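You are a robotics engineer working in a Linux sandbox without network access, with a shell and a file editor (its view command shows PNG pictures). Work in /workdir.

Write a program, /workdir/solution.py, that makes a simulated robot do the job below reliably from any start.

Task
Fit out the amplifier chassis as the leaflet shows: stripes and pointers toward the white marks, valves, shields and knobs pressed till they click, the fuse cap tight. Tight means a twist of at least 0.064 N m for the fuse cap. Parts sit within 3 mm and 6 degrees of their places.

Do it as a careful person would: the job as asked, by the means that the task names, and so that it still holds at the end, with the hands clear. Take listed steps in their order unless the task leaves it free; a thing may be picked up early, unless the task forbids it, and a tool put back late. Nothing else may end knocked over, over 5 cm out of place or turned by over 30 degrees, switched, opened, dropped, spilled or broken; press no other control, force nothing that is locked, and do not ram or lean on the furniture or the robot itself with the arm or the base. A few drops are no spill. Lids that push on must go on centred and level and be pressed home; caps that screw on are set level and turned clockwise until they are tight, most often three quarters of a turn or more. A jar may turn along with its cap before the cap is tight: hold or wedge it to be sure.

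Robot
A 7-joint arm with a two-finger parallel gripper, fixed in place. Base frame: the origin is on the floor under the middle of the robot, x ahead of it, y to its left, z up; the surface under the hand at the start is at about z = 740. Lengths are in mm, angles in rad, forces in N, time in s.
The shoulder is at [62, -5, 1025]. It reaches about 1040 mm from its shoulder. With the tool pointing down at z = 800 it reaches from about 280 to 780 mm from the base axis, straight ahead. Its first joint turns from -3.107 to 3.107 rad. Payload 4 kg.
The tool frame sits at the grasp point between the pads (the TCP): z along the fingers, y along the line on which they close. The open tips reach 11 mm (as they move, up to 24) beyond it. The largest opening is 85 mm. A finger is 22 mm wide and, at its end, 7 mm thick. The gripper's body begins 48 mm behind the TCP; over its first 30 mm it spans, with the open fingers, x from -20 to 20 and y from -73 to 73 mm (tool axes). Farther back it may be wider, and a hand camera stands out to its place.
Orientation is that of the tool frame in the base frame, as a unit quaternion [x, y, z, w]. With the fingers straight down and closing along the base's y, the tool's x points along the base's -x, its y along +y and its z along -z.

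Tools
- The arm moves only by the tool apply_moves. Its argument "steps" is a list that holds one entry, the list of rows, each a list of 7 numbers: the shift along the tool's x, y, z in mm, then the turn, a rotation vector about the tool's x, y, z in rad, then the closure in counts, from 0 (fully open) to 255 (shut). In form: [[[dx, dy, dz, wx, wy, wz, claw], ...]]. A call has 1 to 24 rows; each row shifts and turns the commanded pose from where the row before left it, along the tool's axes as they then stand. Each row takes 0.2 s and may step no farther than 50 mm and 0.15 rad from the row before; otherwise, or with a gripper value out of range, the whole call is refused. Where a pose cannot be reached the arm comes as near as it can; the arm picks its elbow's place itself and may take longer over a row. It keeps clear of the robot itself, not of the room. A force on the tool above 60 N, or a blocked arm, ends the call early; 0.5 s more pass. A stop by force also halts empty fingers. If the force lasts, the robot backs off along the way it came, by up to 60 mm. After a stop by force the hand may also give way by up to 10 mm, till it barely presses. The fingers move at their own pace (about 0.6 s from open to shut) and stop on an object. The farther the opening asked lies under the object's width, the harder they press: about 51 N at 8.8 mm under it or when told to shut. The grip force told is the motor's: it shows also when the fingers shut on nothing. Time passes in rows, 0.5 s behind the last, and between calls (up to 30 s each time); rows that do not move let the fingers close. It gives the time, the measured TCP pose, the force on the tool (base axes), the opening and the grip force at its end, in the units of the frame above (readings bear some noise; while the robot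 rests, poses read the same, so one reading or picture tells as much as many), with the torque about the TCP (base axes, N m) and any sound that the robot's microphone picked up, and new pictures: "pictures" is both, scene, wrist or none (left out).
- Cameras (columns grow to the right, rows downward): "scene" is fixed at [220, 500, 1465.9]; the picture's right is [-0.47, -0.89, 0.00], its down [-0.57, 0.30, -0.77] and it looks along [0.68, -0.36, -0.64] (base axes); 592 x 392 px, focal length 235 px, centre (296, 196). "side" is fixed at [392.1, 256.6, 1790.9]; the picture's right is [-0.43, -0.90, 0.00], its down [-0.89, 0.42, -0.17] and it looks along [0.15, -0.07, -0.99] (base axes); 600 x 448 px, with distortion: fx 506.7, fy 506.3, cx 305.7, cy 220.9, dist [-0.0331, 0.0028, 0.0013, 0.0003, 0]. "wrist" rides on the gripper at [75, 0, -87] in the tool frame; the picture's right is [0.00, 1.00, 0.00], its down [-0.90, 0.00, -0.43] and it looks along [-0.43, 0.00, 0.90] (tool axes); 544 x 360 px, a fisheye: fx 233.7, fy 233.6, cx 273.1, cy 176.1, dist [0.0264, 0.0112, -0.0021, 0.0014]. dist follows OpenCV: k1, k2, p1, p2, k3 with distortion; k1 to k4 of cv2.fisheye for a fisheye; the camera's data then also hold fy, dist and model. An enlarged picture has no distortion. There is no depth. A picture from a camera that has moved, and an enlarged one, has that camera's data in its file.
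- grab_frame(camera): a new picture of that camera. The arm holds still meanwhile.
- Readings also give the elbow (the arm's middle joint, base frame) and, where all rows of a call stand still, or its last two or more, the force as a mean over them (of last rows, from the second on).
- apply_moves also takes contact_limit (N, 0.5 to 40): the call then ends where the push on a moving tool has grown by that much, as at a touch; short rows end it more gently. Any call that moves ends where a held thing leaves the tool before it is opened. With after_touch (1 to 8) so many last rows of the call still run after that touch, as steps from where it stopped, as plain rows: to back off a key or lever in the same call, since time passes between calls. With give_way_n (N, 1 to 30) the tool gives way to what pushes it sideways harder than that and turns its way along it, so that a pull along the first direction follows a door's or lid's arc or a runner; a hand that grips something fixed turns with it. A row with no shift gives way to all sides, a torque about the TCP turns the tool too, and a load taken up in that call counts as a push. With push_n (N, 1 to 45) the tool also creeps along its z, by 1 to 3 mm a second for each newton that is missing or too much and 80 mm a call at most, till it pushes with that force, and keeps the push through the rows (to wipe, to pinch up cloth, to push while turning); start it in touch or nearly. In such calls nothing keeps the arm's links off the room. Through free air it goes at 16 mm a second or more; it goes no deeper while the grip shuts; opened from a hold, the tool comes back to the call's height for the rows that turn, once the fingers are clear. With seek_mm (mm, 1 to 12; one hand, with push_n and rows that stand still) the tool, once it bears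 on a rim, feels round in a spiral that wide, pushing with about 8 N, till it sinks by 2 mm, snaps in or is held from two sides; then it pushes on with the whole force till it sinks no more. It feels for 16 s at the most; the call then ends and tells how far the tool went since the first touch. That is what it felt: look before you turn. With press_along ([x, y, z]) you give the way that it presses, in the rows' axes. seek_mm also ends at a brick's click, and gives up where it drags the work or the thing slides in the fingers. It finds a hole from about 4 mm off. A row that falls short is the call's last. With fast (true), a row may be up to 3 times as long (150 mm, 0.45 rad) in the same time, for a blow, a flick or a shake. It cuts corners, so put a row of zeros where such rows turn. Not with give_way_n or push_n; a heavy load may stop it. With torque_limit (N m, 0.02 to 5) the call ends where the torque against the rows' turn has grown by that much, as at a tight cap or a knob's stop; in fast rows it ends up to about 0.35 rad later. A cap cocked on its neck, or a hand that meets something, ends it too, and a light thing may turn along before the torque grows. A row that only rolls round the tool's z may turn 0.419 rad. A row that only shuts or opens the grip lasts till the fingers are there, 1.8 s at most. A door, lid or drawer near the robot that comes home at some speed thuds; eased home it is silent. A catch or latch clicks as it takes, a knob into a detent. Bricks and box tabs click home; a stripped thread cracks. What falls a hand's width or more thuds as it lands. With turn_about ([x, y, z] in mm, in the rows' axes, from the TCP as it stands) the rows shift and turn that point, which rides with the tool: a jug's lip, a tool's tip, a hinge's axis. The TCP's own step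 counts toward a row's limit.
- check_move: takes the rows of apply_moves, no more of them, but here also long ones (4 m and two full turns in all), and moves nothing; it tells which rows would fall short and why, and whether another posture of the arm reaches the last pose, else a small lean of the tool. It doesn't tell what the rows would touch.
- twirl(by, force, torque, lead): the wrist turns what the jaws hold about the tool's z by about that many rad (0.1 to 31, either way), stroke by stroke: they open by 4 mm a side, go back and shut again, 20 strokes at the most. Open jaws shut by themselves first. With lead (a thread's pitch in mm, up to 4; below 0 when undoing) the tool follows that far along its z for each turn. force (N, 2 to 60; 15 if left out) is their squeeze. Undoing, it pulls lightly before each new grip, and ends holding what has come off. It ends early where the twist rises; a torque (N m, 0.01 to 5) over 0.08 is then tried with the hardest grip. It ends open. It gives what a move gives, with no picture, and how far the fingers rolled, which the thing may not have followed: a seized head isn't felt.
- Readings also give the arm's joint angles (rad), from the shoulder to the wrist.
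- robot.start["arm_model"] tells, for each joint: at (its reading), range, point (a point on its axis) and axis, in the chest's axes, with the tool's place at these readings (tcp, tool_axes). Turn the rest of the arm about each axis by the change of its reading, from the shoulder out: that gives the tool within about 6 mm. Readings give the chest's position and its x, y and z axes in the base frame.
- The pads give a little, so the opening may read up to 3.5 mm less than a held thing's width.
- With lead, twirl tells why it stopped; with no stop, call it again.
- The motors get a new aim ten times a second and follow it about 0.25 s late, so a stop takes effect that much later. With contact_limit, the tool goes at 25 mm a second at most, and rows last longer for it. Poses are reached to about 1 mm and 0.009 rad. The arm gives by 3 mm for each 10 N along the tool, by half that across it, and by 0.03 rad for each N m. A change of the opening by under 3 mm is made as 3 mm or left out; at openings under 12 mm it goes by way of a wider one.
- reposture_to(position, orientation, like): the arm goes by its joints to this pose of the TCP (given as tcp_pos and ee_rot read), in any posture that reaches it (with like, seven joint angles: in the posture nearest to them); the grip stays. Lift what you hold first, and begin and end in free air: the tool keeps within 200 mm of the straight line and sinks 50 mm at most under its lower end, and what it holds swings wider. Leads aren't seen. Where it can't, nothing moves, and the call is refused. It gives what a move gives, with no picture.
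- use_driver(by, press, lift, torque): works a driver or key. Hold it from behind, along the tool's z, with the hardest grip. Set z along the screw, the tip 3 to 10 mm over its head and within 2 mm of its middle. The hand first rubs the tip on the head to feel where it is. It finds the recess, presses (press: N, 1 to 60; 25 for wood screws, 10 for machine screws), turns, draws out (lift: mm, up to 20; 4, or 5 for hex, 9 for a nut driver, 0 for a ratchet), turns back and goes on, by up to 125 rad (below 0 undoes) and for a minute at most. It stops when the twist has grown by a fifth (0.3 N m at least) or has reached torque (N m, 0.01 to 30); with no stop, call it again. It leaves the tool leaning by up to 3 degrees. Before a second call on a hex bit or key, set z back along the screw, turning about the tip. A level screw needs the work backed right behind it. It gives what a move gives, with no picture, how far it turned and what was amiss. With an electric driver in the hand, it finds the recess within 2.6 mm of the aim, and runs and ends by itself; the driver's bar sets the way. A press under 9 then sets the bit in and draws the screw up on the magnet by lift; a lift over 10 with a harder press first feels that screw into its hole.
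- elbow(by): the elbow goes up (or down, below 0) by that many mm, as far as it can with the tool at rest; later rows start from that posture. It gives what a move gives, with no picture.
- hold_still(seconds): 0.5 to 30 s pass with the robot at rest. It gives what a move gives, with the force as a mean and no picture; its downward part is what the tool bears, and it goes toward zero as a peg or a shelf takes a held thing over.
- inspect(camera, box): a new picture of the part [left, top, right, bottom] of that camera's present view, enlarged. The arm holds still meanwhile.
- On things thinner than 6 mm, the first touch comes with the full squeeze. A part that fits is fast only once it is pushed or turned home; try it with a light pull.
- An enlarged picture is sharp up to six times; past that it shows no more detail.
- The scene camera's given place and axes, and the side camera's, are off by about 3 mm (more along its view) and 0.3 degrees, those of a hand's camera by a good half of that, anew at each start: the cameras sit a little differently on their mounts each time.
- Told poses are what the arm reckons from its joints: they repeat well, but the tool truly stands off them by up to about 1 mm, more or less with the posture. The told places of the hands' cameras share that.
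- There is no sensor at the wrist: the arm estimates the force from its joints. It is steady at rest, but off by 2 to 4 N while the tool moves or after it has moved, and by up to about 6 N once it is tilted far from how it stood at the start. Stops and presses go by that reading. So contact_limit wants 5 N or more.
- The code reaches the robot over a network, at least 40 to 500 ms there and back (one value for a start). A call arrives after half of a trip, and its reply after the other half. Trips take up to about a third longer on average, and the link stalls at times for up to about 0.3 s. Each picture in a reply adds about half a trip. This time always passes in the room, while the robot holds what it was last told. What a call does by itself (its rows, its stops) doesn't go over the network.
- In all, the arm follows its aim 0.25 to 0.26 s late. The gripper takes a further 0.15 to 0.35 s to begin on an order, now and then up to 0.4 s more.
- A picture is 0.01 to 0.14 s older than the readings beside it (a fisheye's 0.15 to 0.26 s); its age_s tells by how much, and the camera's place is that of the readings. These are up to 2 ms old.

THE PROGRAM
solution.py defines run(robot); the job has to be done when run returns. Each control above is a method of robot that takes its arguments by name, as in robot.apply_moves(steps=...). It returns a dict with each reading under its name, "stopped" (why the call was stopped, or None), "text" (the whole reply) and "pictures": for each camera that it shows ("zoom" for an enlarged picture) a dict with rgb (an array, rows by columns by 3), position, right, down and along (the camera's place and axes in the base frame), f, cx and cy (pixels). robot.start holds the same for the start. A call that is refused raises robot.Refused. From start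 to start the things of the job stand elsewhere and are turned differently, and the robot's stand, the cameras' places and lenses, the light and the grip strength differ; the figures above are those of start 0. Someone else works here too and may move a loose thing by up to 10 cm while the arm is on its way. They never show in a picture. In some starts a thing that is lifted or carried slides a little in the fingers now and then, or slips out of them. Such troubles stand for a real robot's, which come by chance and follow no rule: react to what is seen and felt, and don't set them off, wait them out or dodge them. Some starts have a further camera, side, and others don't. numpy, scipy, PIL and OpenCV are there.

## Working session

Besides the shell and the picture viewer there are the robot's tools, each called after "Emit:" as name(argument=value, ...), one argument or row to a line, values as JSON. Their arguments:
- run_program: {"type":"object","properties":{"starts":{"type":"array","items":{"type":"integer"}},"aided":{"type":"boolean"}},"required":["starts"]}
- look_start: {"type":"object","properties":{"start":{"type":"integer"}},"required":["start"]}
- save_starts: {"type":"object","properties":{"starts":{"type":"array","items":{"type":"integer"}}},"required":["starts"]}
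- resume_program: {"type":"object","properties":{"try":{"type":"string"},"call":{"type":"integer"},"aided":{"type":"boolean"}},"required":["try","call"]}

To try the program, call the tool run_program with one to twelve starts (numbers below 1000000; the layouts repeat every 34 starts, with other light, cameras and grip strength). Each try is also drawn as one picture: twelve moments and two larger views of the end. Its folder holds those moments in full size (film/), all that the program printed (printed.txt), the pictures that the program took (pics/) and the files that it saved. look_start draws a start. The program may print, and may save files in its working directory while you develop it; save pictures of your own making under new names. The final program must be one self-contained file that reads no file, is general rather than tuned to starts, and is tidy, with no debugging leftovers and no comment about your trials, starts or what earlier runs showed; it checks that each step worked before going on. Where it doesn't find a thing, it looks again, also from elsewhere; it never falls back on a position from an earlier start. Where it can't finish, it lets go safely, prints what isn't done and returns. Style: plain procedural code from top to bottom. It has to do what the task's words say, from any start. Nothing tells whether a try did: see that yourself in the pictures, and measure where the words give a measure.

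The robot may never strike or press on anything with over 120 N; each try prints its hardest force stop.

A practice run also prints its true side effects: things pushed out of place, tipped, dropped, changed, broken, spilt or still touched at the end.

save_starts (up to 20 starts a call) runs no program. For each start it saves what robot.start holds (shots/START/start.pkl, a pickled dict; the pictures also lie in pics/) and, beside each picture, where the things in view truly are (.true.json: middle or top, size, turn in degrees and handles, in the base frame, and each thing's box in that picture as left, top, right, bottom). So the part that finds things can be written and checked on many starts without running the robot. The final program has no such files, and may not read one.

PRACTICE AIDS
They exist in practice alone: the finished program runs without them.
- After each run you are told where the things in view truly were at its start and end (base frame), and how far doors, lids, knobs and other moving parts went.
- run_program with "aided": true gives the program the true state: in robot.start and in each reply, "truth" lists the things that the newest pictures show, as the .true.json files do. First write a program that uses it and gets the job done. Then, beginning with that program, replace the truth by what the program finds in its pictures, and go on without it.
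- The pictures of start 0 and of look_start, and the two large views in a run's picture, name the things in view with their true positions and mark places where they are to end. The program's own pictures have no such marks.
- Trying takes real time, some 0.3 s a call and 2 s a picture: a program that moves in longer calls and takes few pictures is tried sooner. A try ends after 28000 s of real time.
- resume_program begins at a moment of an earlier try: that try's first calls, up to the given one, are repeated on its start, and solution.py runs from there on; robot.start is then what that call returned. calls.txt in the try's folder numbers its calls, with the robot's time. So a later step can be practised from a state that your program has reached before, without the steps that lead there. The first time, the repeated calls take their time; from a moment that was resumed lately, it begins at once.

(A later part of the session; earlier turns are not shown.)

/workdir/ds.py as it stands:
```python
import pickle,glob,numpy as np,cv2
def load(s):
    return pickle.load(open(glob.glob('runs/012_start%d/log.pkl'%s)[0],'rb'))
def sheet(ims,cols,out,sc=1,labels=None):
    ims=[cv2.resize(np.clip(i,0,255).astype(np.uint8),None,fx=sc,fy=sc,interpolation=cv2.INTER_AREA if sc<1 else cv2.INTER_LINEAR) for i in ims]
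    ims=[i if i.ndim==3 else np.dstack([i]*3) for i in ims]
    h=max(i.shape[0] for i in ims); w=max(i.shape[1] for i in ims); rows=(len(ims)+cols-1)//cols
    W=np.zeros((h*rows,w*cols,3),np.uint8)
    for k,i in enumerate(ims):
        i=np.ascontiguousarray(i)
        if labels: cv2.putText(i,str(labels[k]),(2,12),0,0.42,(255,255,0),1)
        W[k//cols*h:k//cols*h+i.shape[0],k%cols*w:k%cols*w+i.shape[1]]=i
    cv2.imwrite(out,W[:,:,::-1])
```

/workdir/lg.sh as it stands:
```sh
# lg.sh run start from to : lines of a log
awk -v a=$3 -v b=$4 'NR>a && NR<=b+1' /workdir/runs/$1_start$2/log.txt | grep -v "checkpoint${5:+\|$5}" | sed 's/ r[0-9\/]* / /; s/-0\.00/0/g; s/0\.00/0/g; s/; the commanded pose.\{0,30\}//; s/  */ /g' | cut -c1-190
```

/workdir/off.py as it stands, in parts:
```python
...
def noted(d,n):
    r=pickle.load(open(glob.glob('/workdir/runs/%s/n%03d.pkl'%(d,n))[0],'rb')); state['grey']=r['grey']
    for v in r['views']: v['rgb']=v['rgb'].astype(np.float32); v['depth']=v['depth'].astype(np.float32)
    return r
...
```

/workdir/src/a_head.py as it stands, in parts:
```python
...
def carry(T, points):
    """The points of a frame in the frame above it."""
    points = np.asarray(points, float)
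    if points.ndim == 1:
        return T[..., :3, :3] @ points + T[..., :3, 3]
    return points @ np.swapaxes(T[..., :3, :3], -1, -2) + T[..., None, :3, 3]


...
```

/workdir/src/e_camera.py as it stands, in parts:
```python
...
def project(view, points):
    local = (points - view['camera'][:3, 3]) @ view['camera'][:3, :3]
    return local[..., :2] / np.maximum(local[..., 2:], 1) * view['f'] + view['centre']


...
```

View /workdir/tmp/v.png

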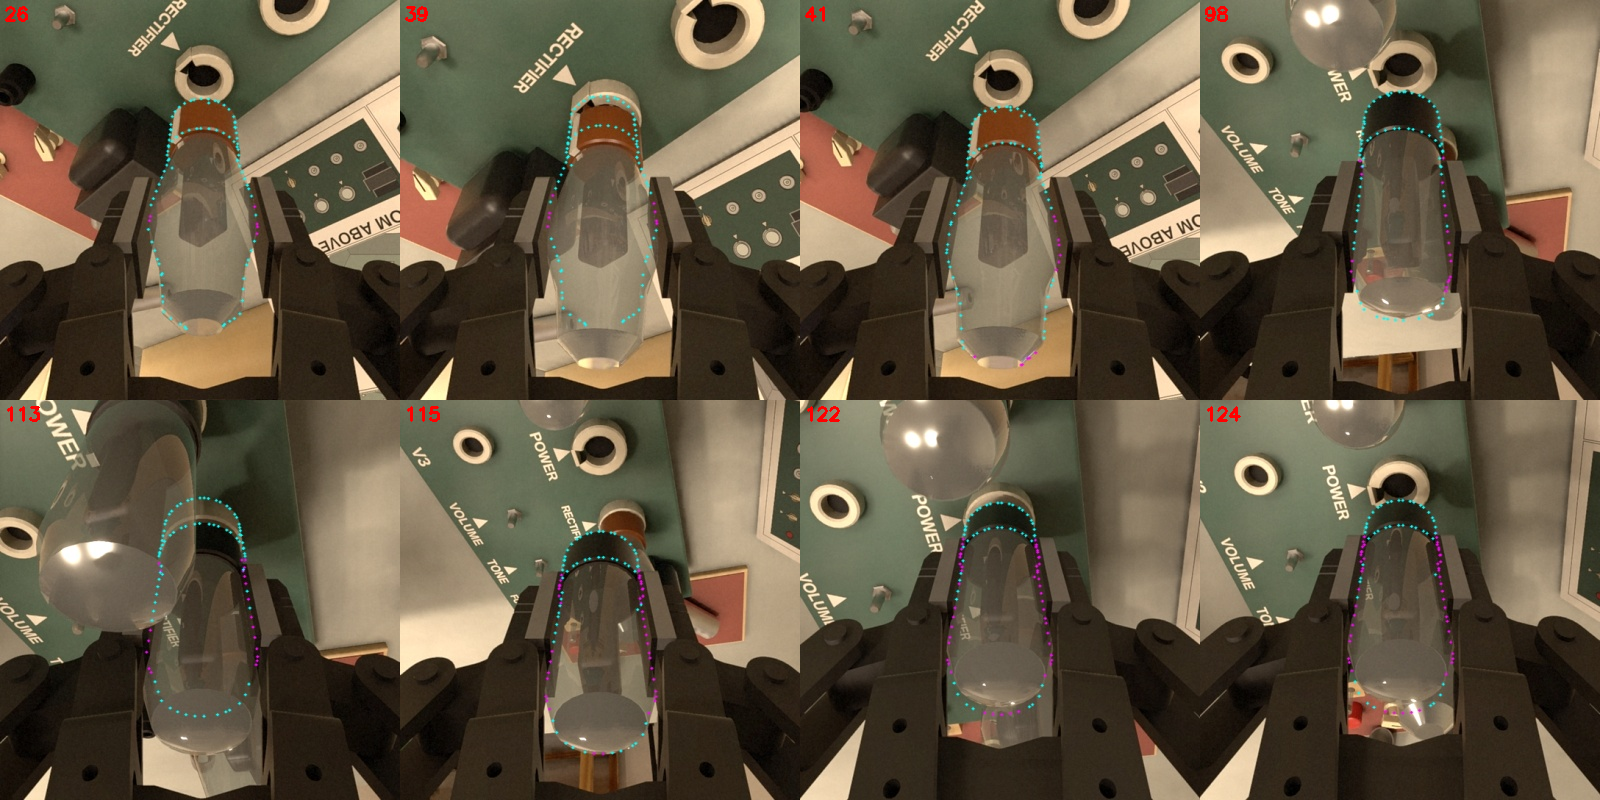

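```bash
cd /workdir; export OMP_NUM_THREADS=1 OPENBLAS_NUM_THREADS=1; cat > t18.py <<'E'
exec(open('off.py').read())
T=[]
def crop(v,P,size,marks):
    im=v['rgb']; im=np.ascontiguousarray((255*np.clip(im/np.percentile(im,99.5),0,1)**.6).astype(np.uint8))
    c=project(v,carry(P,[0,0,18])); s=400/size
    im=cv2.warpAffine(im,np.array([[s,0,200-s*c[0]],[0,s,200-s*c[1]]]),(400,400),flags=cv2.INTER_CUBIC)
    for m in marks:
        p=(project(v,carry(P,np.array(m,float)))-c)*s+200; cv2.circle(im,(int(p[0]),int(p[1])),2,(255,0,0),-1)
    return im[:,:,::-1]
r=noted('020_start143',96); P=r['pose']; M=[(0,-16,z) for z in (11,18,25,32)]
T.append(crop(noted('020_start143',92)['views'][2],P,220,M)); T.append(crop(r['views'][0],P,220,M))
for n in (98,124): r=noted('020_start143',n); T.append(crop(r['views'][0],r['pose'],220,M))
for n in (26,39,41,56): r=noted('020_start143',n); T.append(crop(r['views'][0],r['pose'],220,M))
cv2.imwrite('tmp/v.png',np.vstack([np.hstack(T[:4]),np.hstack(T[4:])]))
E
python3 t18.py; for s in 136 139; do sh lg.sh 020 $s 0 300 "candidate\|fixture\|sweep\|refit\|examine\|stripe\|still\|gripped\|Not done" | awk '/ lean /{printf " L%s:%s%s", $5, $(NF-3), $NF; next} {print ""; printf "%s",$0}' | cut -c1-170 | grep "plan\|touched\|sought\|height\|met\|push\|Try" | sed 's/ c[0-9]* t[0-9]*//'; echo; done
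```

```text
#23 plan rectifier 1.49 17,33 <9.6 -2.6 82.8 z(-0.48 0.13 -0.87) yaw-15.0> 61,42
#28 touched 11.35 L12:-1.3]8.4] L20:-3.3]13.9] L20:-3.3]15.9] L28:-4.6]19.1] L36:-5.6]24.2] L44:[1.3,snap
#35 height True <-1.1 0.6 1.7 z(0 0 1.00) yaw-0.6>
#37 plan power 2.19 11,32 <-1.5 -5.6 67.0 z(0.07 0.25 -0.97) yaw-105.0> -63,42
#42 touched 6.57 L12:0.3]4.7] L20:-0.9]9.4] L28:-2.]14.4] L36:[2.8,snap
#47 height True <0.0 -0.9 0.0 z(0 0.01 1.00) yaw-0.1>
#49 push [-170.91 5.49 -0.1 ] <722.8 380.6 775.4 z(0.24 -0.01 -0.97) yaw-91.8>
#50 pushed None [-171.66 5.8 -0.21]
#76 plan power 3.71 0,353 <0.0 18.2 26.1 z(0 -0.97 -0.26) yaw-90.0> None
#85 plan power 2.03 7,32 <-5.6 -1.5 67.0 z(0.25 0.07 -0.97) yaw-165.0> -2,42
#90 touched 9.30 L12:-2.7]5.5] L12:-2.7]8.0] L20:-4.2]12.7] L20:-4.6]13.9] L28:-5.5]18.5] L36:[1.6,snap
#97 height True <-0.2 -0.6 -0.2 z(0 0 1.00) yaw-0.1>
#100 plan preamp 1.80 2,120 <-7.8 13.5 39.2 z(0.43 -0.75 -0.50) yaw120.0> -136,-35
Trying again: the preamp is no longer where it was.
#133 plan preamp 2.19 9,32 <-4.2 -4.2 41.5 z(0.18 0.18 -0.97) yaw-135.0> -136,-35
#138 touched 6.63 L12:-1.3]6.7] L20:-3.5]11.4] L20:[2.4,snap
#142 height True <-0.6 -0.5 -0.2 z(0 0 1.00) yaw-0.1>
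#144 plan preamp 2.06 12,65 <-0.0 -10.7 46.1 z(0 0.50 -0.87) yaw-90.0> -80,-35
#149 touched 5.69 L12:]6.4] L20:-2.7]12.5] L20:[4.0,snap
#153 height True <-0.6 0.6 -0.5 z(0 0 1.00) yaw-0.1>
#155 plan preamp 0.45 1,27 <-3.2 12.0 60.5 z(0.07 -0.25 -0.97) yaw105.0> -24,-35
#157 met [ 1.51 -0.57 -20.88] [0.9, 2.3, 3.3]
Trying again: the hand met something on its way to the preamp.
#182 plan preamp 0.72 23,25 <3.2 12.0 49.5 z(-0.07 -0.25 -0.97) yaw75.0> -24,-35
#184 met [ 1.65 0.14 -25.56] [1.8, 1.8, 1.5]
Trying again: the hand met something on its way to the preamp.
#188 plan preamp -0.09 19,160 <21.1 5.6 29.0 z(-0.97 -0.26 0) yaw-165.0> -24,-35
#193 touched 6.08 L12:-1.1]10.8] L20:[5.3,snap
#196 height True <-1.1 0.6 0.2 z(0.01 0 1.00) yaw-119.6>

#25 plan rectifier 1.82 4,16 <-4.8 2.8 79.1 z(0.22 -0.13 -0.97) yaw150.0> 61,42
#30 touched 14.21 L12:-1.5]9.6] L12:-1.5]11.4] L20:-3.2]16.2] L20:-3.2]18.0] L28:-4.2]22.0]
#37 height False <0.1 -0.9 10.0 z(0 0.01 1.00) yaw0.0>
#40 touched 14.65
#41 sought 9.48 None [-1.9, 1.2, -4.8] L12:0.1]10.5] L20:]14.2] L28:-0.6]19.9]
#46 height False <-1.7 0.5 9.1 z(0.05 0.01 1.00) yaw-4.4>
#49 touched 14.68
#50 sought 11.16 None [-3.3, -7.8, -3.6] L12:-0.3]8.8] L20:-1.3]14.2] L28:-2.5]20.9]
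#55 height False <-5.4 3.8 8.6 z(-0.03 0.01 1.00) yaw-3.9>
Trying again: the rectifier would not go into its seat.
#63 plan power 2.19 1,32 <-1.5 5.6 67.0 z(0.07 -0.25 -0.97) yaw105.0> -63,42
#68 touched 6.41 L12:-0.7]7.9] L20:-1.6]12.5] L28:-2.5]18.3] L36:[-0.6,snap
#73 height True <0.1 -0.7 -0.2 z(0 0.01 1.00) yaw-0.0>
#75 plan power 2.19 5,32 <-5.6 1.5 67.0 z(0.25 -0.07 -0.97) yaw165.0> -2,42
#80 touched 6.95 L12:0.6]6.1] L20:-0.5]9.1] L28:-1.8]16.1] L36:[-1.1,snap
#85 height True <1.2 -0.5 0.3 z(-0.01 0 1.00) yaw-0.1>
#87 plan rectifier 4.03 14,60 <7.2 -12.4 77.4 z(-0.43 0.75 -0.50) yaw-60.0> None
#97 plan rectifier 3.86 16,44 <11.2 -6.5 76.2 z(-0.61 0.35 -0.71) yaw-30.0> None
#107 plan rectifier 3.92 17,62 <9.0 -2.4 75.4 z(-0.84 0.22 -0.50) yaw-15.0> None
#117 plan rectifier 1.61 3,18 <-0.4 0.4 81.1 z(0.18 -0.18 -0.97) yaw135.0> 61,42
#122 touched 5.96 L12:]4.7] L20:-0.7]11.3] L28:-1.6]17.2] L36:[1.0,snap
#127 height True <0.6 0.9 -0.3 z(0 -0.01 1.00) yaw0.6>
#130 plan preamp 2.19 1,32 <-1.5 5.7 41.5 z(0.07 -0.25 -0.97) yaw105.0> -136,-35
#135 touched 7.17 L12:-2.5]6.1] L12:-2.9]8.6] L20:-4.9]12.3] L20:[0.4,snap
#140 height True <1.1 -0.2 -0.8 z(0 0 1.00) yaw0.1>
#142 plan preamp 2.19 8,33 <-5.1 -3.0 47.5 z(0.22 0.13 -0.97) yaw-150.0> -80,-35
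#147 touched 5.41 L12:]8.6] L20:]14.6] L28:]20.0] L36:]24.8] L44:]30.5] L52:-0.1]35.8] L60:-0.1]42.3] L68:-0.3]47.5] L76:-3.4]49.6]
#158 height False <-0.5 -0.8 5.7 z(0.09 0.05 0.99) yaw0.1>
#161 touched 6.46
#162 sought 2.77 stopped in row 1: it sank and bears again, or is held from two sides L12:-0.1]10.4] L20:[-2.6,snap
#165 height True <1.5 1.8 -0.7 z(0.01 -0.02 1.00) yaw0.4>
#167 push [-97.17 -12.76 0.03] <628.8 -136.8 771.1 z(0.41 0.53 -0.74) yaw179.1>
#168 pushed None [-97.01 -12.93 0.23]
#186 plan preamp 1.78 17,182 <21.1 -5.6 40.0 z(-0.97 0.26 0) yaw-15.0> None
#193 plan preamp -0.32 5,58 <-16.6 4.4 50.1 z(0.48 -0.13 -0.87) yaw165.0> -24,-35
#198 touched 8.15 L12:-2.1]6.9] L12:-2.4]8.9] L20:-4.3]11.6] L20:[-5.2,snap
#203 height True <-0.9 1.2 0.5 z(0 0 1.00) yaw179.9>
```

View /workdir/tmp/v.png

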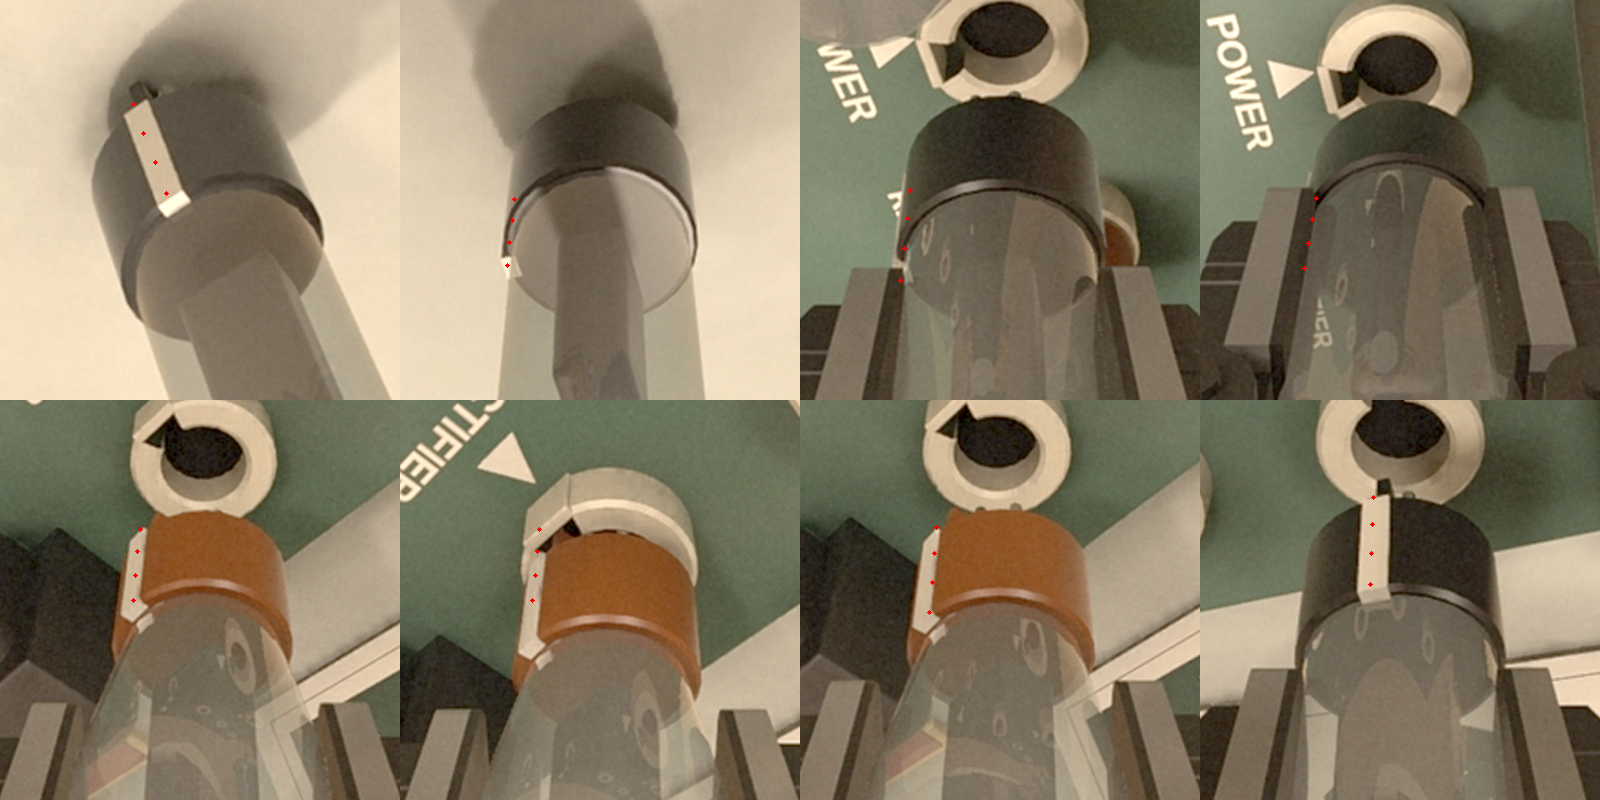

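```bash
cd /workdir; wc -l src/*.py dev.py; cat mk.sh
```

```text
    79 src/a_head.py
   114 src/b_shapes.py
   173 src/b_views.py
   125 src/c_arm.py
   192 src/d_moves.py
    71 src/e_camera.py
   226 src/f_fit.py
   444 src/g_find.py
   241 src/h_plan.py
   355 src/i_work.py
    57 dev.py
  2077 total
cat src/*.py dev.py > solution.py
[ -n "$1" ] && echo "RESUME='$1'" >> solution.py
[ -n "$2" ] && cat $2 >> solution.py
python3 -m py_compile solution.py
```

```bash
cd /workdir; cat src/a_head.py src/b_shapes.py src/b_views.py
```

```text
"""Fits out the amplifier chassis: big valves, small valves, shields, fuse, fuse cap, knobs.

Lengths are in mm, angles in rad, forces in N. A pose is a 4x4 matrix. A part's frame has its
origin under its foot, z along its axis, and its stripe or pointer toward -y.
"""
import cv2
import numpy as np
from scipy import ndimage, optimize
from scipy.spatial.transform import Rotation

X, Y, Z = np.eye(3)
DEG = np.pi / 180
state = {}


class Trouble(Exception):
    """A step didn't go as planned."""


# ---------------------------------------------------------------- poses

def unit(v):
    v = np.asarray(v, float)
    return v / np.maximum(np.linalg.norm(v, axis=-1, keepdims=True), 1e-9)


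def turn(vector):
    return Rotation.from_rotvec(np.array(vector, float)).as_matrix()


def spin(angle, axis=Z):
    return turn(np.multiply.outer(angle, axis))


def pose(position=(0, 0, 0), axes=np.eye(3)):
    position, axes = np.asarray(position, float), np.asarray(axes, float)
    T = np.zeros(np.broadcast_shapes(position.shape[:-1], axes.shape[:-2]) + (4, 4))
    T[..., :3, :3], T[..., :3, 3], T[..., 3, 3] = axes, position, 1
    return T


def inverse(T):
    R = np.swapaxes(T[..., :3, :3], -1, -2)
    return pose(-(R @ T[..., :3, 3:])[..., 0], R)


def carry(T, points):
    """The points of a frame in the frame above it."""
    points = np.asarray(points, float)
    if points.ndim == 1:
        return T[..., :3, :3] @ points + T[..., :3, 3]
    return points @ np.swapaxes(T[..., :3, :3], -1, -2) + T[..., None, :3, 3]


def shifted(T, shift):
    return pose(T[..., :3, 3] + shift, T[..., :3, :3])


def axes_from(y, z):
    z = unit(z)
    x = unit(np.cross(y, z))
    return np.stack(np.broadcast_arrays(x, np.cross(z, x), z), -1)


def angle_between(a, b):
    return np.arccos(np.clip(np.sum(unit(a) * unit(b), -1), -1, 1))


def heading(angle):
    angle = np.asarray(angle, float)
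    return np.stack([np.cos(angle), np.sin(angle), 0 * angle], -1)


def wrap(angle):
    return (angle + np.pi) % (2 * np.pi) - np.pi


def grid(*ranges):
    return np.stack(np.meshgrid(*ranges, indexing='ij'), -1).reshape(-1, len(ranges)).astype(float)


# ---------------------------------------------------------------- what the things look like

def block(x0, x1, y0, y1, z0, z1):
    low, high = np.array([x0, y0, z0], float), np.array([x1, y1, z1], float)
    return pose((low + high) / 2), (high - low) / 2, False


def drum(radius, z0, z1, x=0, y=0):
    return pose([x, y, (z0 + z1) / 2]), np.array([radius, radius, (z1 - z0) / 2]), True


TABLE, DECK = 740.0, 47.0
BIG_SOCKETS = [(-63, 42), (-2, 42), (61, 42)]
SMALL_SOCKETS = [(-136, -35), (-80, -35), (-24, -35)]
SHAFTS = [(36, -35), (90, -35)]
HOLDER = (143, -35)
BIG_HOLES = [(33, 68), (33, 0), (-33, 68)]
SMALL_HOLES = [(-33, 0), (33, -68), (-33, -68)]
FUSE_BLOCK = (-33, -80)
VALVES = ('rectifier', 'power', 'preamp')
SHEET = pose(axes=spin(60.5 * DEG, X))

SOLIDS = {
    'rectifier': [drum(10.5, 0, 10), drum(16, 10, 33), drum(17, 33, 50), drum(19.5, 50, 80), drum(14, 80, 103)],
    'power': [drum(10.5, 0, 10), drum(16, 10, 32), drum(14.5, 32, 88)],
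    'preamp': [drum(6.5, 0, 7), drum(10.5, 7, 53), drum(6, 53, 61)],
    'shield': [drum(13.5, 0, 65)],
    'fuse': [drum(3.15, 0, 32)],
    'cap': [drum(9.5, 0, 18)],
    'knob': [drum(10.5, 0, 3.1), drum(7.8, 3, 12.5), block(-4.7, 4.7, -3.8, 11.9, 12.5, 20), block(-2.2, 2.2, -11, -3, 3, 20)]
            + [(pose([1.8 * side, -10.6, 11.5], spin(-17.5 * side * DEG)), np.array([0.7, 7, 8.4]), False) for side in (1, -1)],
    'chassis': [block(-170, 170, -85, 85, -DECK, 0), block(-167, -107, 10, 74, 0, 52), block(107, 167, 10, 74, 0, 52)]
               + [drum(17, 0, 12, *at) for at in BIG_SOCKETS] + [drum(11.8, 0, 8, *at) for at in SMALL_SOCKETS]
               + [drum(3, 0, 14, *at) for at in SHAFTS] + [drum(9, 0, 14, *HOLDER), drum(6, 14, 20, *HOLDER)],
    'rack': [block(-67.5, 67.5, -105, 105, 0, 8), block(-60, 60, -95, 95, 0, 20)],
    'board': [block(-67.5, 67.5, -115, 115, 0, 8), block(-45.5, -20.5, -92.5, -67.5, 8, 18)],
    'leaflet': [(SHEET @ pose([0, 156, -6]), np.array([214, 158, 10]), False), block(-214, 214, 75, 200, 0, 130),
                block(-214, 214, 140, 200, 0, 250), block(-800, 800, 185, 290, 0, 230)],
}


def solids_of(thing):
    shapes = thing.get('solids') or SOLIDS[thing['kind']]
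    return [(thing['pose'] @ T, half, is_round) for T, half, is_round in shapes]


def scene_solids(*left_out):
    """The table and everything known to be on it."""
    solids = [block(-2000, 2000, -2000, 2000, 0, state['table'])]
    for thing in state['things']:
        if thing['pose'] is not None and not any(thing is other for other in left_out + (state['held'],)):
            solids += solids_of(thing)
    return solids


def distance(points, solid):
    """Signed distance of points from a box or a cylinder."""
    T, half, is_round = solid
    x, y, z = np.moveaxis(abs((points - T[:3, 3]) @ T[:3, :3]), -1, 0)
    if is_round:
        x, z = np.hypot(x, y) - half[0], z - half[2]
        return np.hypot(np.maximum(x, 0), np.maximum(z, 0)) + np.minimum(np.maximum(x, z), 0)
    x, y, z = x - half[0], y - half[1], z - half[2]
    outside = np.sqrt(np.maximum(x, 0) ** 2 + np.maximum(y, 0) ** 2 + np.maximum(z, 0) ** 2)
    return outside + np.minimum(np.maximum(np.maximum(x, y), z), 0)


def first_hit(origins, rays, solids, shrink=0.0):
    """How far the rays go till they enter a solid."""
    nearest = np.full(rays.shape[:-1], np.inf)
    for T, half, is_round in solids:
        o, d, half = (origins - T[:3, 3]) @ T[:3, :3], rays @ T[:3, :3] + 1e-9, half - shrink
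        enter, leave = (-np.sign(d) * half - o) / d, (np.sign(d) * half - o) / d
        if is_round:
            a, b = d[..., 0] ** 2 + d[..., 1] ** 2, o[..., 0] * d[..., 0] + o[..., 1] * d[..., 1]
            root = np.sqrt(np.maximum(b * b - a * (o[..., 0] ** 2 + o[..., 1] ** 2 - half[0] ** 2), 0))
            enter[..., 0] = enter[..., 1] = (-b - root) / a
            leave[..., 0] = leave[..., 1] = (-b + root) / a
        enter, leave = np.maximum(enter.max(-1), 0), leave.min(-1)
        nearest = np.where(leave > enter, np.minimum(nearest, enter), nearest)
    return nearest


def clearance(frames, centres, radii, solids, enough=30.0, worst=-3.0):
    """For each frame, the least gap between spheres that ride on it and the solids."""
    gaps = np.full(len(frames), enough)
    if not len(frames):
        return gaps
    cells = np.unique(np.round(centres / 45), axis=0, return_inverse=True)[1].ravel()
    for cell in range(cells.max() + 1):
        own, size = centres[cells == cell], radii[cells == cell]
        middle = own.mean(0)
        extent = (np.linalg.norm(own - middle, axis=1) + size).max()
        middles = carry(frames, middle)
        for solid in solids:
            near = np.flatnonzero((distance(middles, solid) - extent < gaps) & (gaps > worst))
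            if len(near):
                gaps[near] = np.minimum(gaps[near], (distance(carry(frames[near], own), solid) - size).min(1))
    return gaps


def skin(kind):
    """Points on the surface of a part."""
    points = []
    for T, half, is_round in SOLIDS[kind]:
        levels = np.linspace(-1, 1, int(half[2] / 4) + 2)
        if is_round:
            ring = grid(np.arange(16) * np.pi / 8, levels)
            points.append(carry(T, (heading(ring[:, 0]) + ring[:, 1:] * Z) * half))
        else:
            points.append(carry(T, grid((-1, 1), (-1, 1), levels) * half))
    return np.vstack(points)


# ---------------------------------------------------------------- the things' edges and colours

def line(a, b, gap=1.0):
    """Samples of a straight edge: place, direction, surface normal (zero at a crease or mark) and length."""
    a, b = np.array(a, float), np.array(b, float)
    length = np.linalg.norm(b - a)
    n = int(np.ceil(length / gap))
    return np.c_[a + (np.arange(n)[:, None] + 0.5) / n * (b - a), np.tile([*unit(b - a), 0, 0, 0, length / n], (n, 1))]


def loop(corners, z, gap=1.0):
    return np.vstack([line((*a, z), (*b, z), gap) for a, b in zip(corners, corners[1:] + corners[:1])])


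def oblong(x, y, z, gap=4.0, at=(0, 0)):
    return loop([(at[0] + i * x, at[1] + j * y) for i, j in ((-1, -1), (1, -1), (1, 1), (-1, 1))], z, gap)


def ring(radius, z, x=0, y=0):
    n = int(np.clip(radius * 6, 20, 60))
    out = heading(np.arange(n) * 2 * np.pi / n)
    return np.c_[radius * out + (x, y, z), np.cross(Z, out), 0 * out, np.full(n, 2 * np.pi * radius / n)]


def lathe(*profile, x=0, y=0):
    """Samples of a turned surface; those on its silhouette count as edges."""
    samples = []
    for (r0, z0), (r1, z1) in zip(profile, profile[1:]):
        for out in heading(np.arange(72) * 5 * DEG):
            side = line(r0 * out + (x, y, z0), r1 * out + (x, y, z1), 2.0)
            side[:, 6:9] = np.cross(np.cross(Z, out), side[0, 3:6])
            samples.append(side)
    slopes = [np.arctan2(r0 - r1, z1 - z0) for (r0, z0), (r1, z1) in zip(profile, profile[1:])]
    for (r, z), before, after in zip(profile[1:], slopes, slopes[1:]):
        for slope in np.arange(before + 2.5 * DEG, after, 5 * DEG):
            crease = ring(r, z, x, y)
            crease[:, 6:9] = np.cos(slope) * np.cross(crease[:, 3:6], Z) + np.sin(slope) * Z
            samples.append(crease)
    return np.vstack(samples)


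def on_sheet(samples):
    """Samples laid out on the leaflet's page, as the page leans."""
    samples = np.vstack(samples)
    samples[:, :3], samples[:, 3:6] = carry(SHEET, samples[:, :3]), carry(SHEET, samples[:, 3:6])
    return samples


def pins(radius, z):
    return np.vstack([line(radius * out, radius * out + z * Z) for out in heading(np.arange(7) * 2 * np.pi / 7)])


def triangle(x, apex, base):
    return loop([(x, apex), (x - 5.15, base), (x + 5.15, base)], 0)


def patch(tint, xs, ys, z):
    """Samples of a flat coloured area: place, normal and tint."""
    return np.array([[x, y, z, 0, 0, 1, list(TINTS).index(tint)] for x, y in grid(xs, ys)])


def band(tint, radii, levels, facing=None, x=0, y=0):
    """Samples of a coloured wall, or of a disc that faces up (1) or down (-1)."""
    return np.array([[*(r * heading(a) + (x, y, z)), *(facing * Z if facing else heading(a)), list(TINTS).index(tint)]
                     for r, z, a in grid(radii, levels, np.arange(12) * 30 * DEG)])


# redness, blueness and brightness against the table (as logarithms), and how far each may stray
TINTS = {
    'black': ((0.06, -0.03, -1.35), (0.12, 0.15, 0.5)),
    'brown': ((0.45, -0.43, -0.85), (0.12, 0.13, 0.5)),
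    'glass': ((0.0, 0.01, -0.45), (0.06, 0.07, 0.35)),
    'steel': ((0.04, -0.01, 0.0), (0.08, 0.08, 0.6)),
    'red': ((1.2, -0.18, -0.75), (0.25, 0.17, 0.5)),
    'bore': ((1.6, 0.0, -2.0), (0.3, 0.25, 0.45)),
    'cream': ((0.1, -0.2, 0.15), (0.05, 0.065, 0.6)),
    'ceramic': ((0.03, -0.04, 0.4), (0.06, 0.07, 0.4)),
    'green': ((-0.23, -0.04, -0.5), (0.07, 0.06, 0.55)),
    'wood': ((0.18, -0.24, 0.0), (0.045, 0.05, 0.45)),
    'felt': ((0.55, -0.05, -0.6), (0.08, 0.07, 0.5)),
    'teal': ((-0.6, 0.1, -0.5), (0.2, 0.1, 0.6)),
    'dark print': ((-0.14, -0.06, -1.1), (0.1, 0.08, 0.45)),
    'table': ((0, 0, -0.1), (0.04, 0.04, 0.3)),
    'paper': ((0.03, 0.0, 0.1), (0.06, 0.06, 0.4)),
}
BLADE = [(4.7, 11.9), (-4.7, 11.9), (-4.7, -3.8), (0, -18.6), (4.7, -3.8)]

EDGES = {
    'rectifier': [pins(8.5, 10), lathe((15.7, 10.5), (15.7, 32)), ring(15.7, 10.5), ring(15.7, 32.5),
                  lathe((14.4, 36), (19.2, 62), (19.2, 71.5), (13.3, 86), (11.5, 98), (6, 102))],
    'power': [pins(8.5, 10), lathe((15.7, 11), (15.7, 32)), ring(15.7, 10.8), ring(15.7, 32.4),
              lathe((14.3, 32), (14.3, 77), (11, 85.5), (0, 88))],
    'preamp': [pins(5.9, 15), lathe((10.4, 8), (10.4, 49.5), (6.2, 57.3), (2.3, 60.8)), lathe((6.1, 18), (6.1, 42)),
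               ring(9.1, 16.7), ring(9.1, 43.6)],
    'shield': [lathe((13.7, 0), (13.7, 64)), ring(13.4, 0), ring(12.3, 0), ring(12.9, 64.6), ring(5.75, 65.1)],
    'fuse': [lathe((3.15, 0), (3.15, 32)), line((0, 0, 6), (0, 0, 26))] + [ring(3.15, z) for z in (0, 6, 26, 32)],
    'cap': [lathe((9.15, 0), (9.15, 17)), ring(8.9, 0), ring(6.5, 0), ring(9.1, 17.4)],
    'knob': [lathe((10.5, 0), (10.5, 3)), lathe((7.8, 5), (7.8, 12)), ring(10.5, 0.1), ring(10.5, 3.1), ring(7.8, 5),
             ring(3.1, 0.1), loop(BLADE, 19.9), loop(BLADE, 12.5), line((0, -18.6, 3), (0, -18.6, 20)),
             line((0, -2, 20.3), (0, -17, 20.3)), line((0, -2, 20.3), (0, -17, 20.3))]
            + [line((3.4 * side, -7.2, 3.1), (0, -18.6, 3.1)) for side in (1, -1)]
            + [line((4.7 * side, 11.9, 12.5), (4.7 * side, 11.9, 20)) for side in (1, -1)],
    'chassis': [ring(r, 10.4, *at) for at in BIG_SOCKETS for r in (17, 10.05)]
               + [ring(r, 6.5, *at) for at in SMALL_SOCKETS for r in (11.76, 6.65)]
               + [triangle(x, 22.16, 11.9) for x, _ in BIG_SOCKETS] + [triangle(x, -56.76, -67) for x, _ in SHAFTS]
               + [oblong(169.4, 84.5, -1.9) * ([1] * 9 + [0.3])],
    'rack': [oblong(60.1, 95.2, 19.5), oblong(67, 104.8, 6), oblong(63.4, 100.9, 7.5)]
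            + [ring(13.2, 19.5, *at) for at in BIG_HOLES] + [ring(6.9, 19.5, *at) for at in SMALL_HOLES],
    'board': [oblong(67, 114.5, 6), oblong(63.4, 110.9, 7.5), oblong(12.3, 12.3, 17.5, 1.5, FUSE_BLOCK)],
    'leaflet': [on_sheet([oblong(211, 152, 0, 6, (0, 156)), oblong(60, 30, 0, 6, (134.4, 49.3)), oblong(200, 44, 0, 6, (0, 143.5)),
                          oblong(68, 131, 0, 6, (0, 145))])],
}
COLOURS = {
    'rectifier': [band('brown', [16.5], (13, 19, 25, 31)), band('steel', [5], [103], 1)],
    'power': [band('black', [16], (13, 18, 24, 29)), band('glass', [14.5], [55]), band('steel', [7], [88], 1)],
    'preamp': [band('glass', [10.5], (12, 22, 32, 42)), band('glass', [4], [61], 1)],
    'shield': [band('steel', [13.5], (6, 24, 41, 59)), band('black', (2, 4), [65], 1), band('steel', [10], [65], 1)],
    'fuse': [band('steel', [3.15], (3, 16, 29)), band('steel', [1.5], [32], 1)],
    'cap': [band('red', [9.5], (3, 8, 14)), band('red', (3, 7), [18], 1), band('bore', (2, 4.5), [0], -1)],
    'knob': [band('cream', [7], (6, 10)), band('cream', [9.5], [2]), band('cream', [6.5], [0], -1), band('cream', [8.2], [3.5], 1),
             patch('cream', (-2.5, 2.5), (-4, 0, 4, 9), 20), patch('black', [0], (-4, -8, -12, -15), 20)],
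    'chassis': [patch('green', (-155, -108, -52, 5, 63, 120), (-72, -15), 0), patch('green', (-90, -32, 30, 90), [72], 0),
                patch('black', (-137, 137), (25, 42, 60), 52)]
               + [band('ceramic', [13.5], [12], 1, *at)[::3] for at in BIG_SOCKETS]
               + [band('ceramic', [9.2], [8], 1, *at)[::3] for at in SMALL_SOCKETS],
    'rack': [patch('wood', (-54, 0, 54), (-88, -34, 34, 88), 20)],
    'board': [patch('felt', (-55, 0, 55), (-104, -50, 0, 50, 104), 8), patch('wood', (-41, -25), (-88, -72), 18)],
    'leaflet': [on_sheet([patch('paper', (-120, 0, 110), (92, 182, 262), 0), patch('paper', (100, 150, 190), [292], 0),
                          patch('dark print', (95, 135, 175), (28, 53), 0), patch('dark print', (-160, -120), [218], 0),
                          patch('dark print', (-30, 25), [45], 0)])],
}
AROUND = unit(np.c_[heading(np.arange(600) * 2.39996)[:, :2] * np.sqrt(1 - np.linspace(-1, 1, 600) ** 2)[:, None],
                    np.linspace(-1, 1, 600)])


def middle_of(kind):
    return carry(SHEET, [0, 150, 0]) if kind == 'leaflet' else np.array([0, 0, LENGTH.get(kind, 0) / 2])


def aspects(kind):
    """For each way of looking at a thing: evenly spread samples of the edges and of the colours that show."""
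    if kind not in state['aspects']:
        edges, colours, tables = np.vstack(EDGES[kind]), np.vstack(COLOURS[kind]), ([], [])
        far, count = (250, 96) if kind in LENGTH else (450, 400)
        for way in AROUND:
            rays = unit(middle_of(kind) + far * way - edges[:, :3])
            weight = edges[:, 9] * np.linalg.norm(np.cross(edges[:, 3:6], rays), axis=1)
            weight *= abs(np.sum(edges[:, 6:9] * rays, 1)) <= 2.5 * DEG * abs(np.sum(np.cross(edges[:, 6:9], edges[:, 3:6]) * rays, 1))
            shown = np.flatnonzero(weight)
            weight[shown] *= np.isinf(first_hit(edges[shown, :3], rays[shown], OPAQUE[kind], 0.4))
            tables[0].append(edges[spread(weight, count), :6])
            rays = np.tile(way, (len(colours), 1))
            weight = np.maximum(colours[:, 3:6] @ way - 0.2, 0) * np.isinf(first_hit(colours[:, :3], rays, OPAQUE[kind], 0.4))
            tables[1].append(colours[spread(weight, count // 4)][:, [0, 1, 2, 6]])
        state['aspects'][kind] = [np.array(table, np.float32) for table in tables]
    return state['aspects'][kind]


def spread(weight, count):
    total = np.cumsum(weight + 1e-9)
    return np.searchsorted(total, (np.arange(count) + 0.5) / count * total[-1])


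LENGTH = dict(rectifier=103, power=88, preamp=61, shield=65, fuse=32, cap=18, knob=20)
OPAQUE = dict(SOLIDS,
              rectifier=[drum(8.5, 0, 10), drum(15.7, 10.5, 32.5), drum(14, 34, 80), drum(10, 80, 98)],
              power=[drum(8.5, 0, 10), drum(15.7, 11, 32.4), drum(14.3, 32, 77), drum(10, 77, 85)],
              preamp=[drum(5.9, 0, 42), drum(9, 16.7, 17.8), drum(9, 42.5, 43.6), drum(6, 44, 57)],
              fuse=[drum(3.15, 0, 6), drum(3.15, 26, 32)], cap=[drum(9.1, 0, 17.4)], shield=[drum(13.3, 0, 64.6)],
              chassis=[block(-168, 168, -83, 83, -DECK, -2)] + SOLIDS['chassis'][1:3],
              rack=[block(-66, 66, -104, 104, 0, 6), block(-60, 60, -95, 95, 0, 19.5)], board=SOLIDS['board'][1:], leaflet=[])
```

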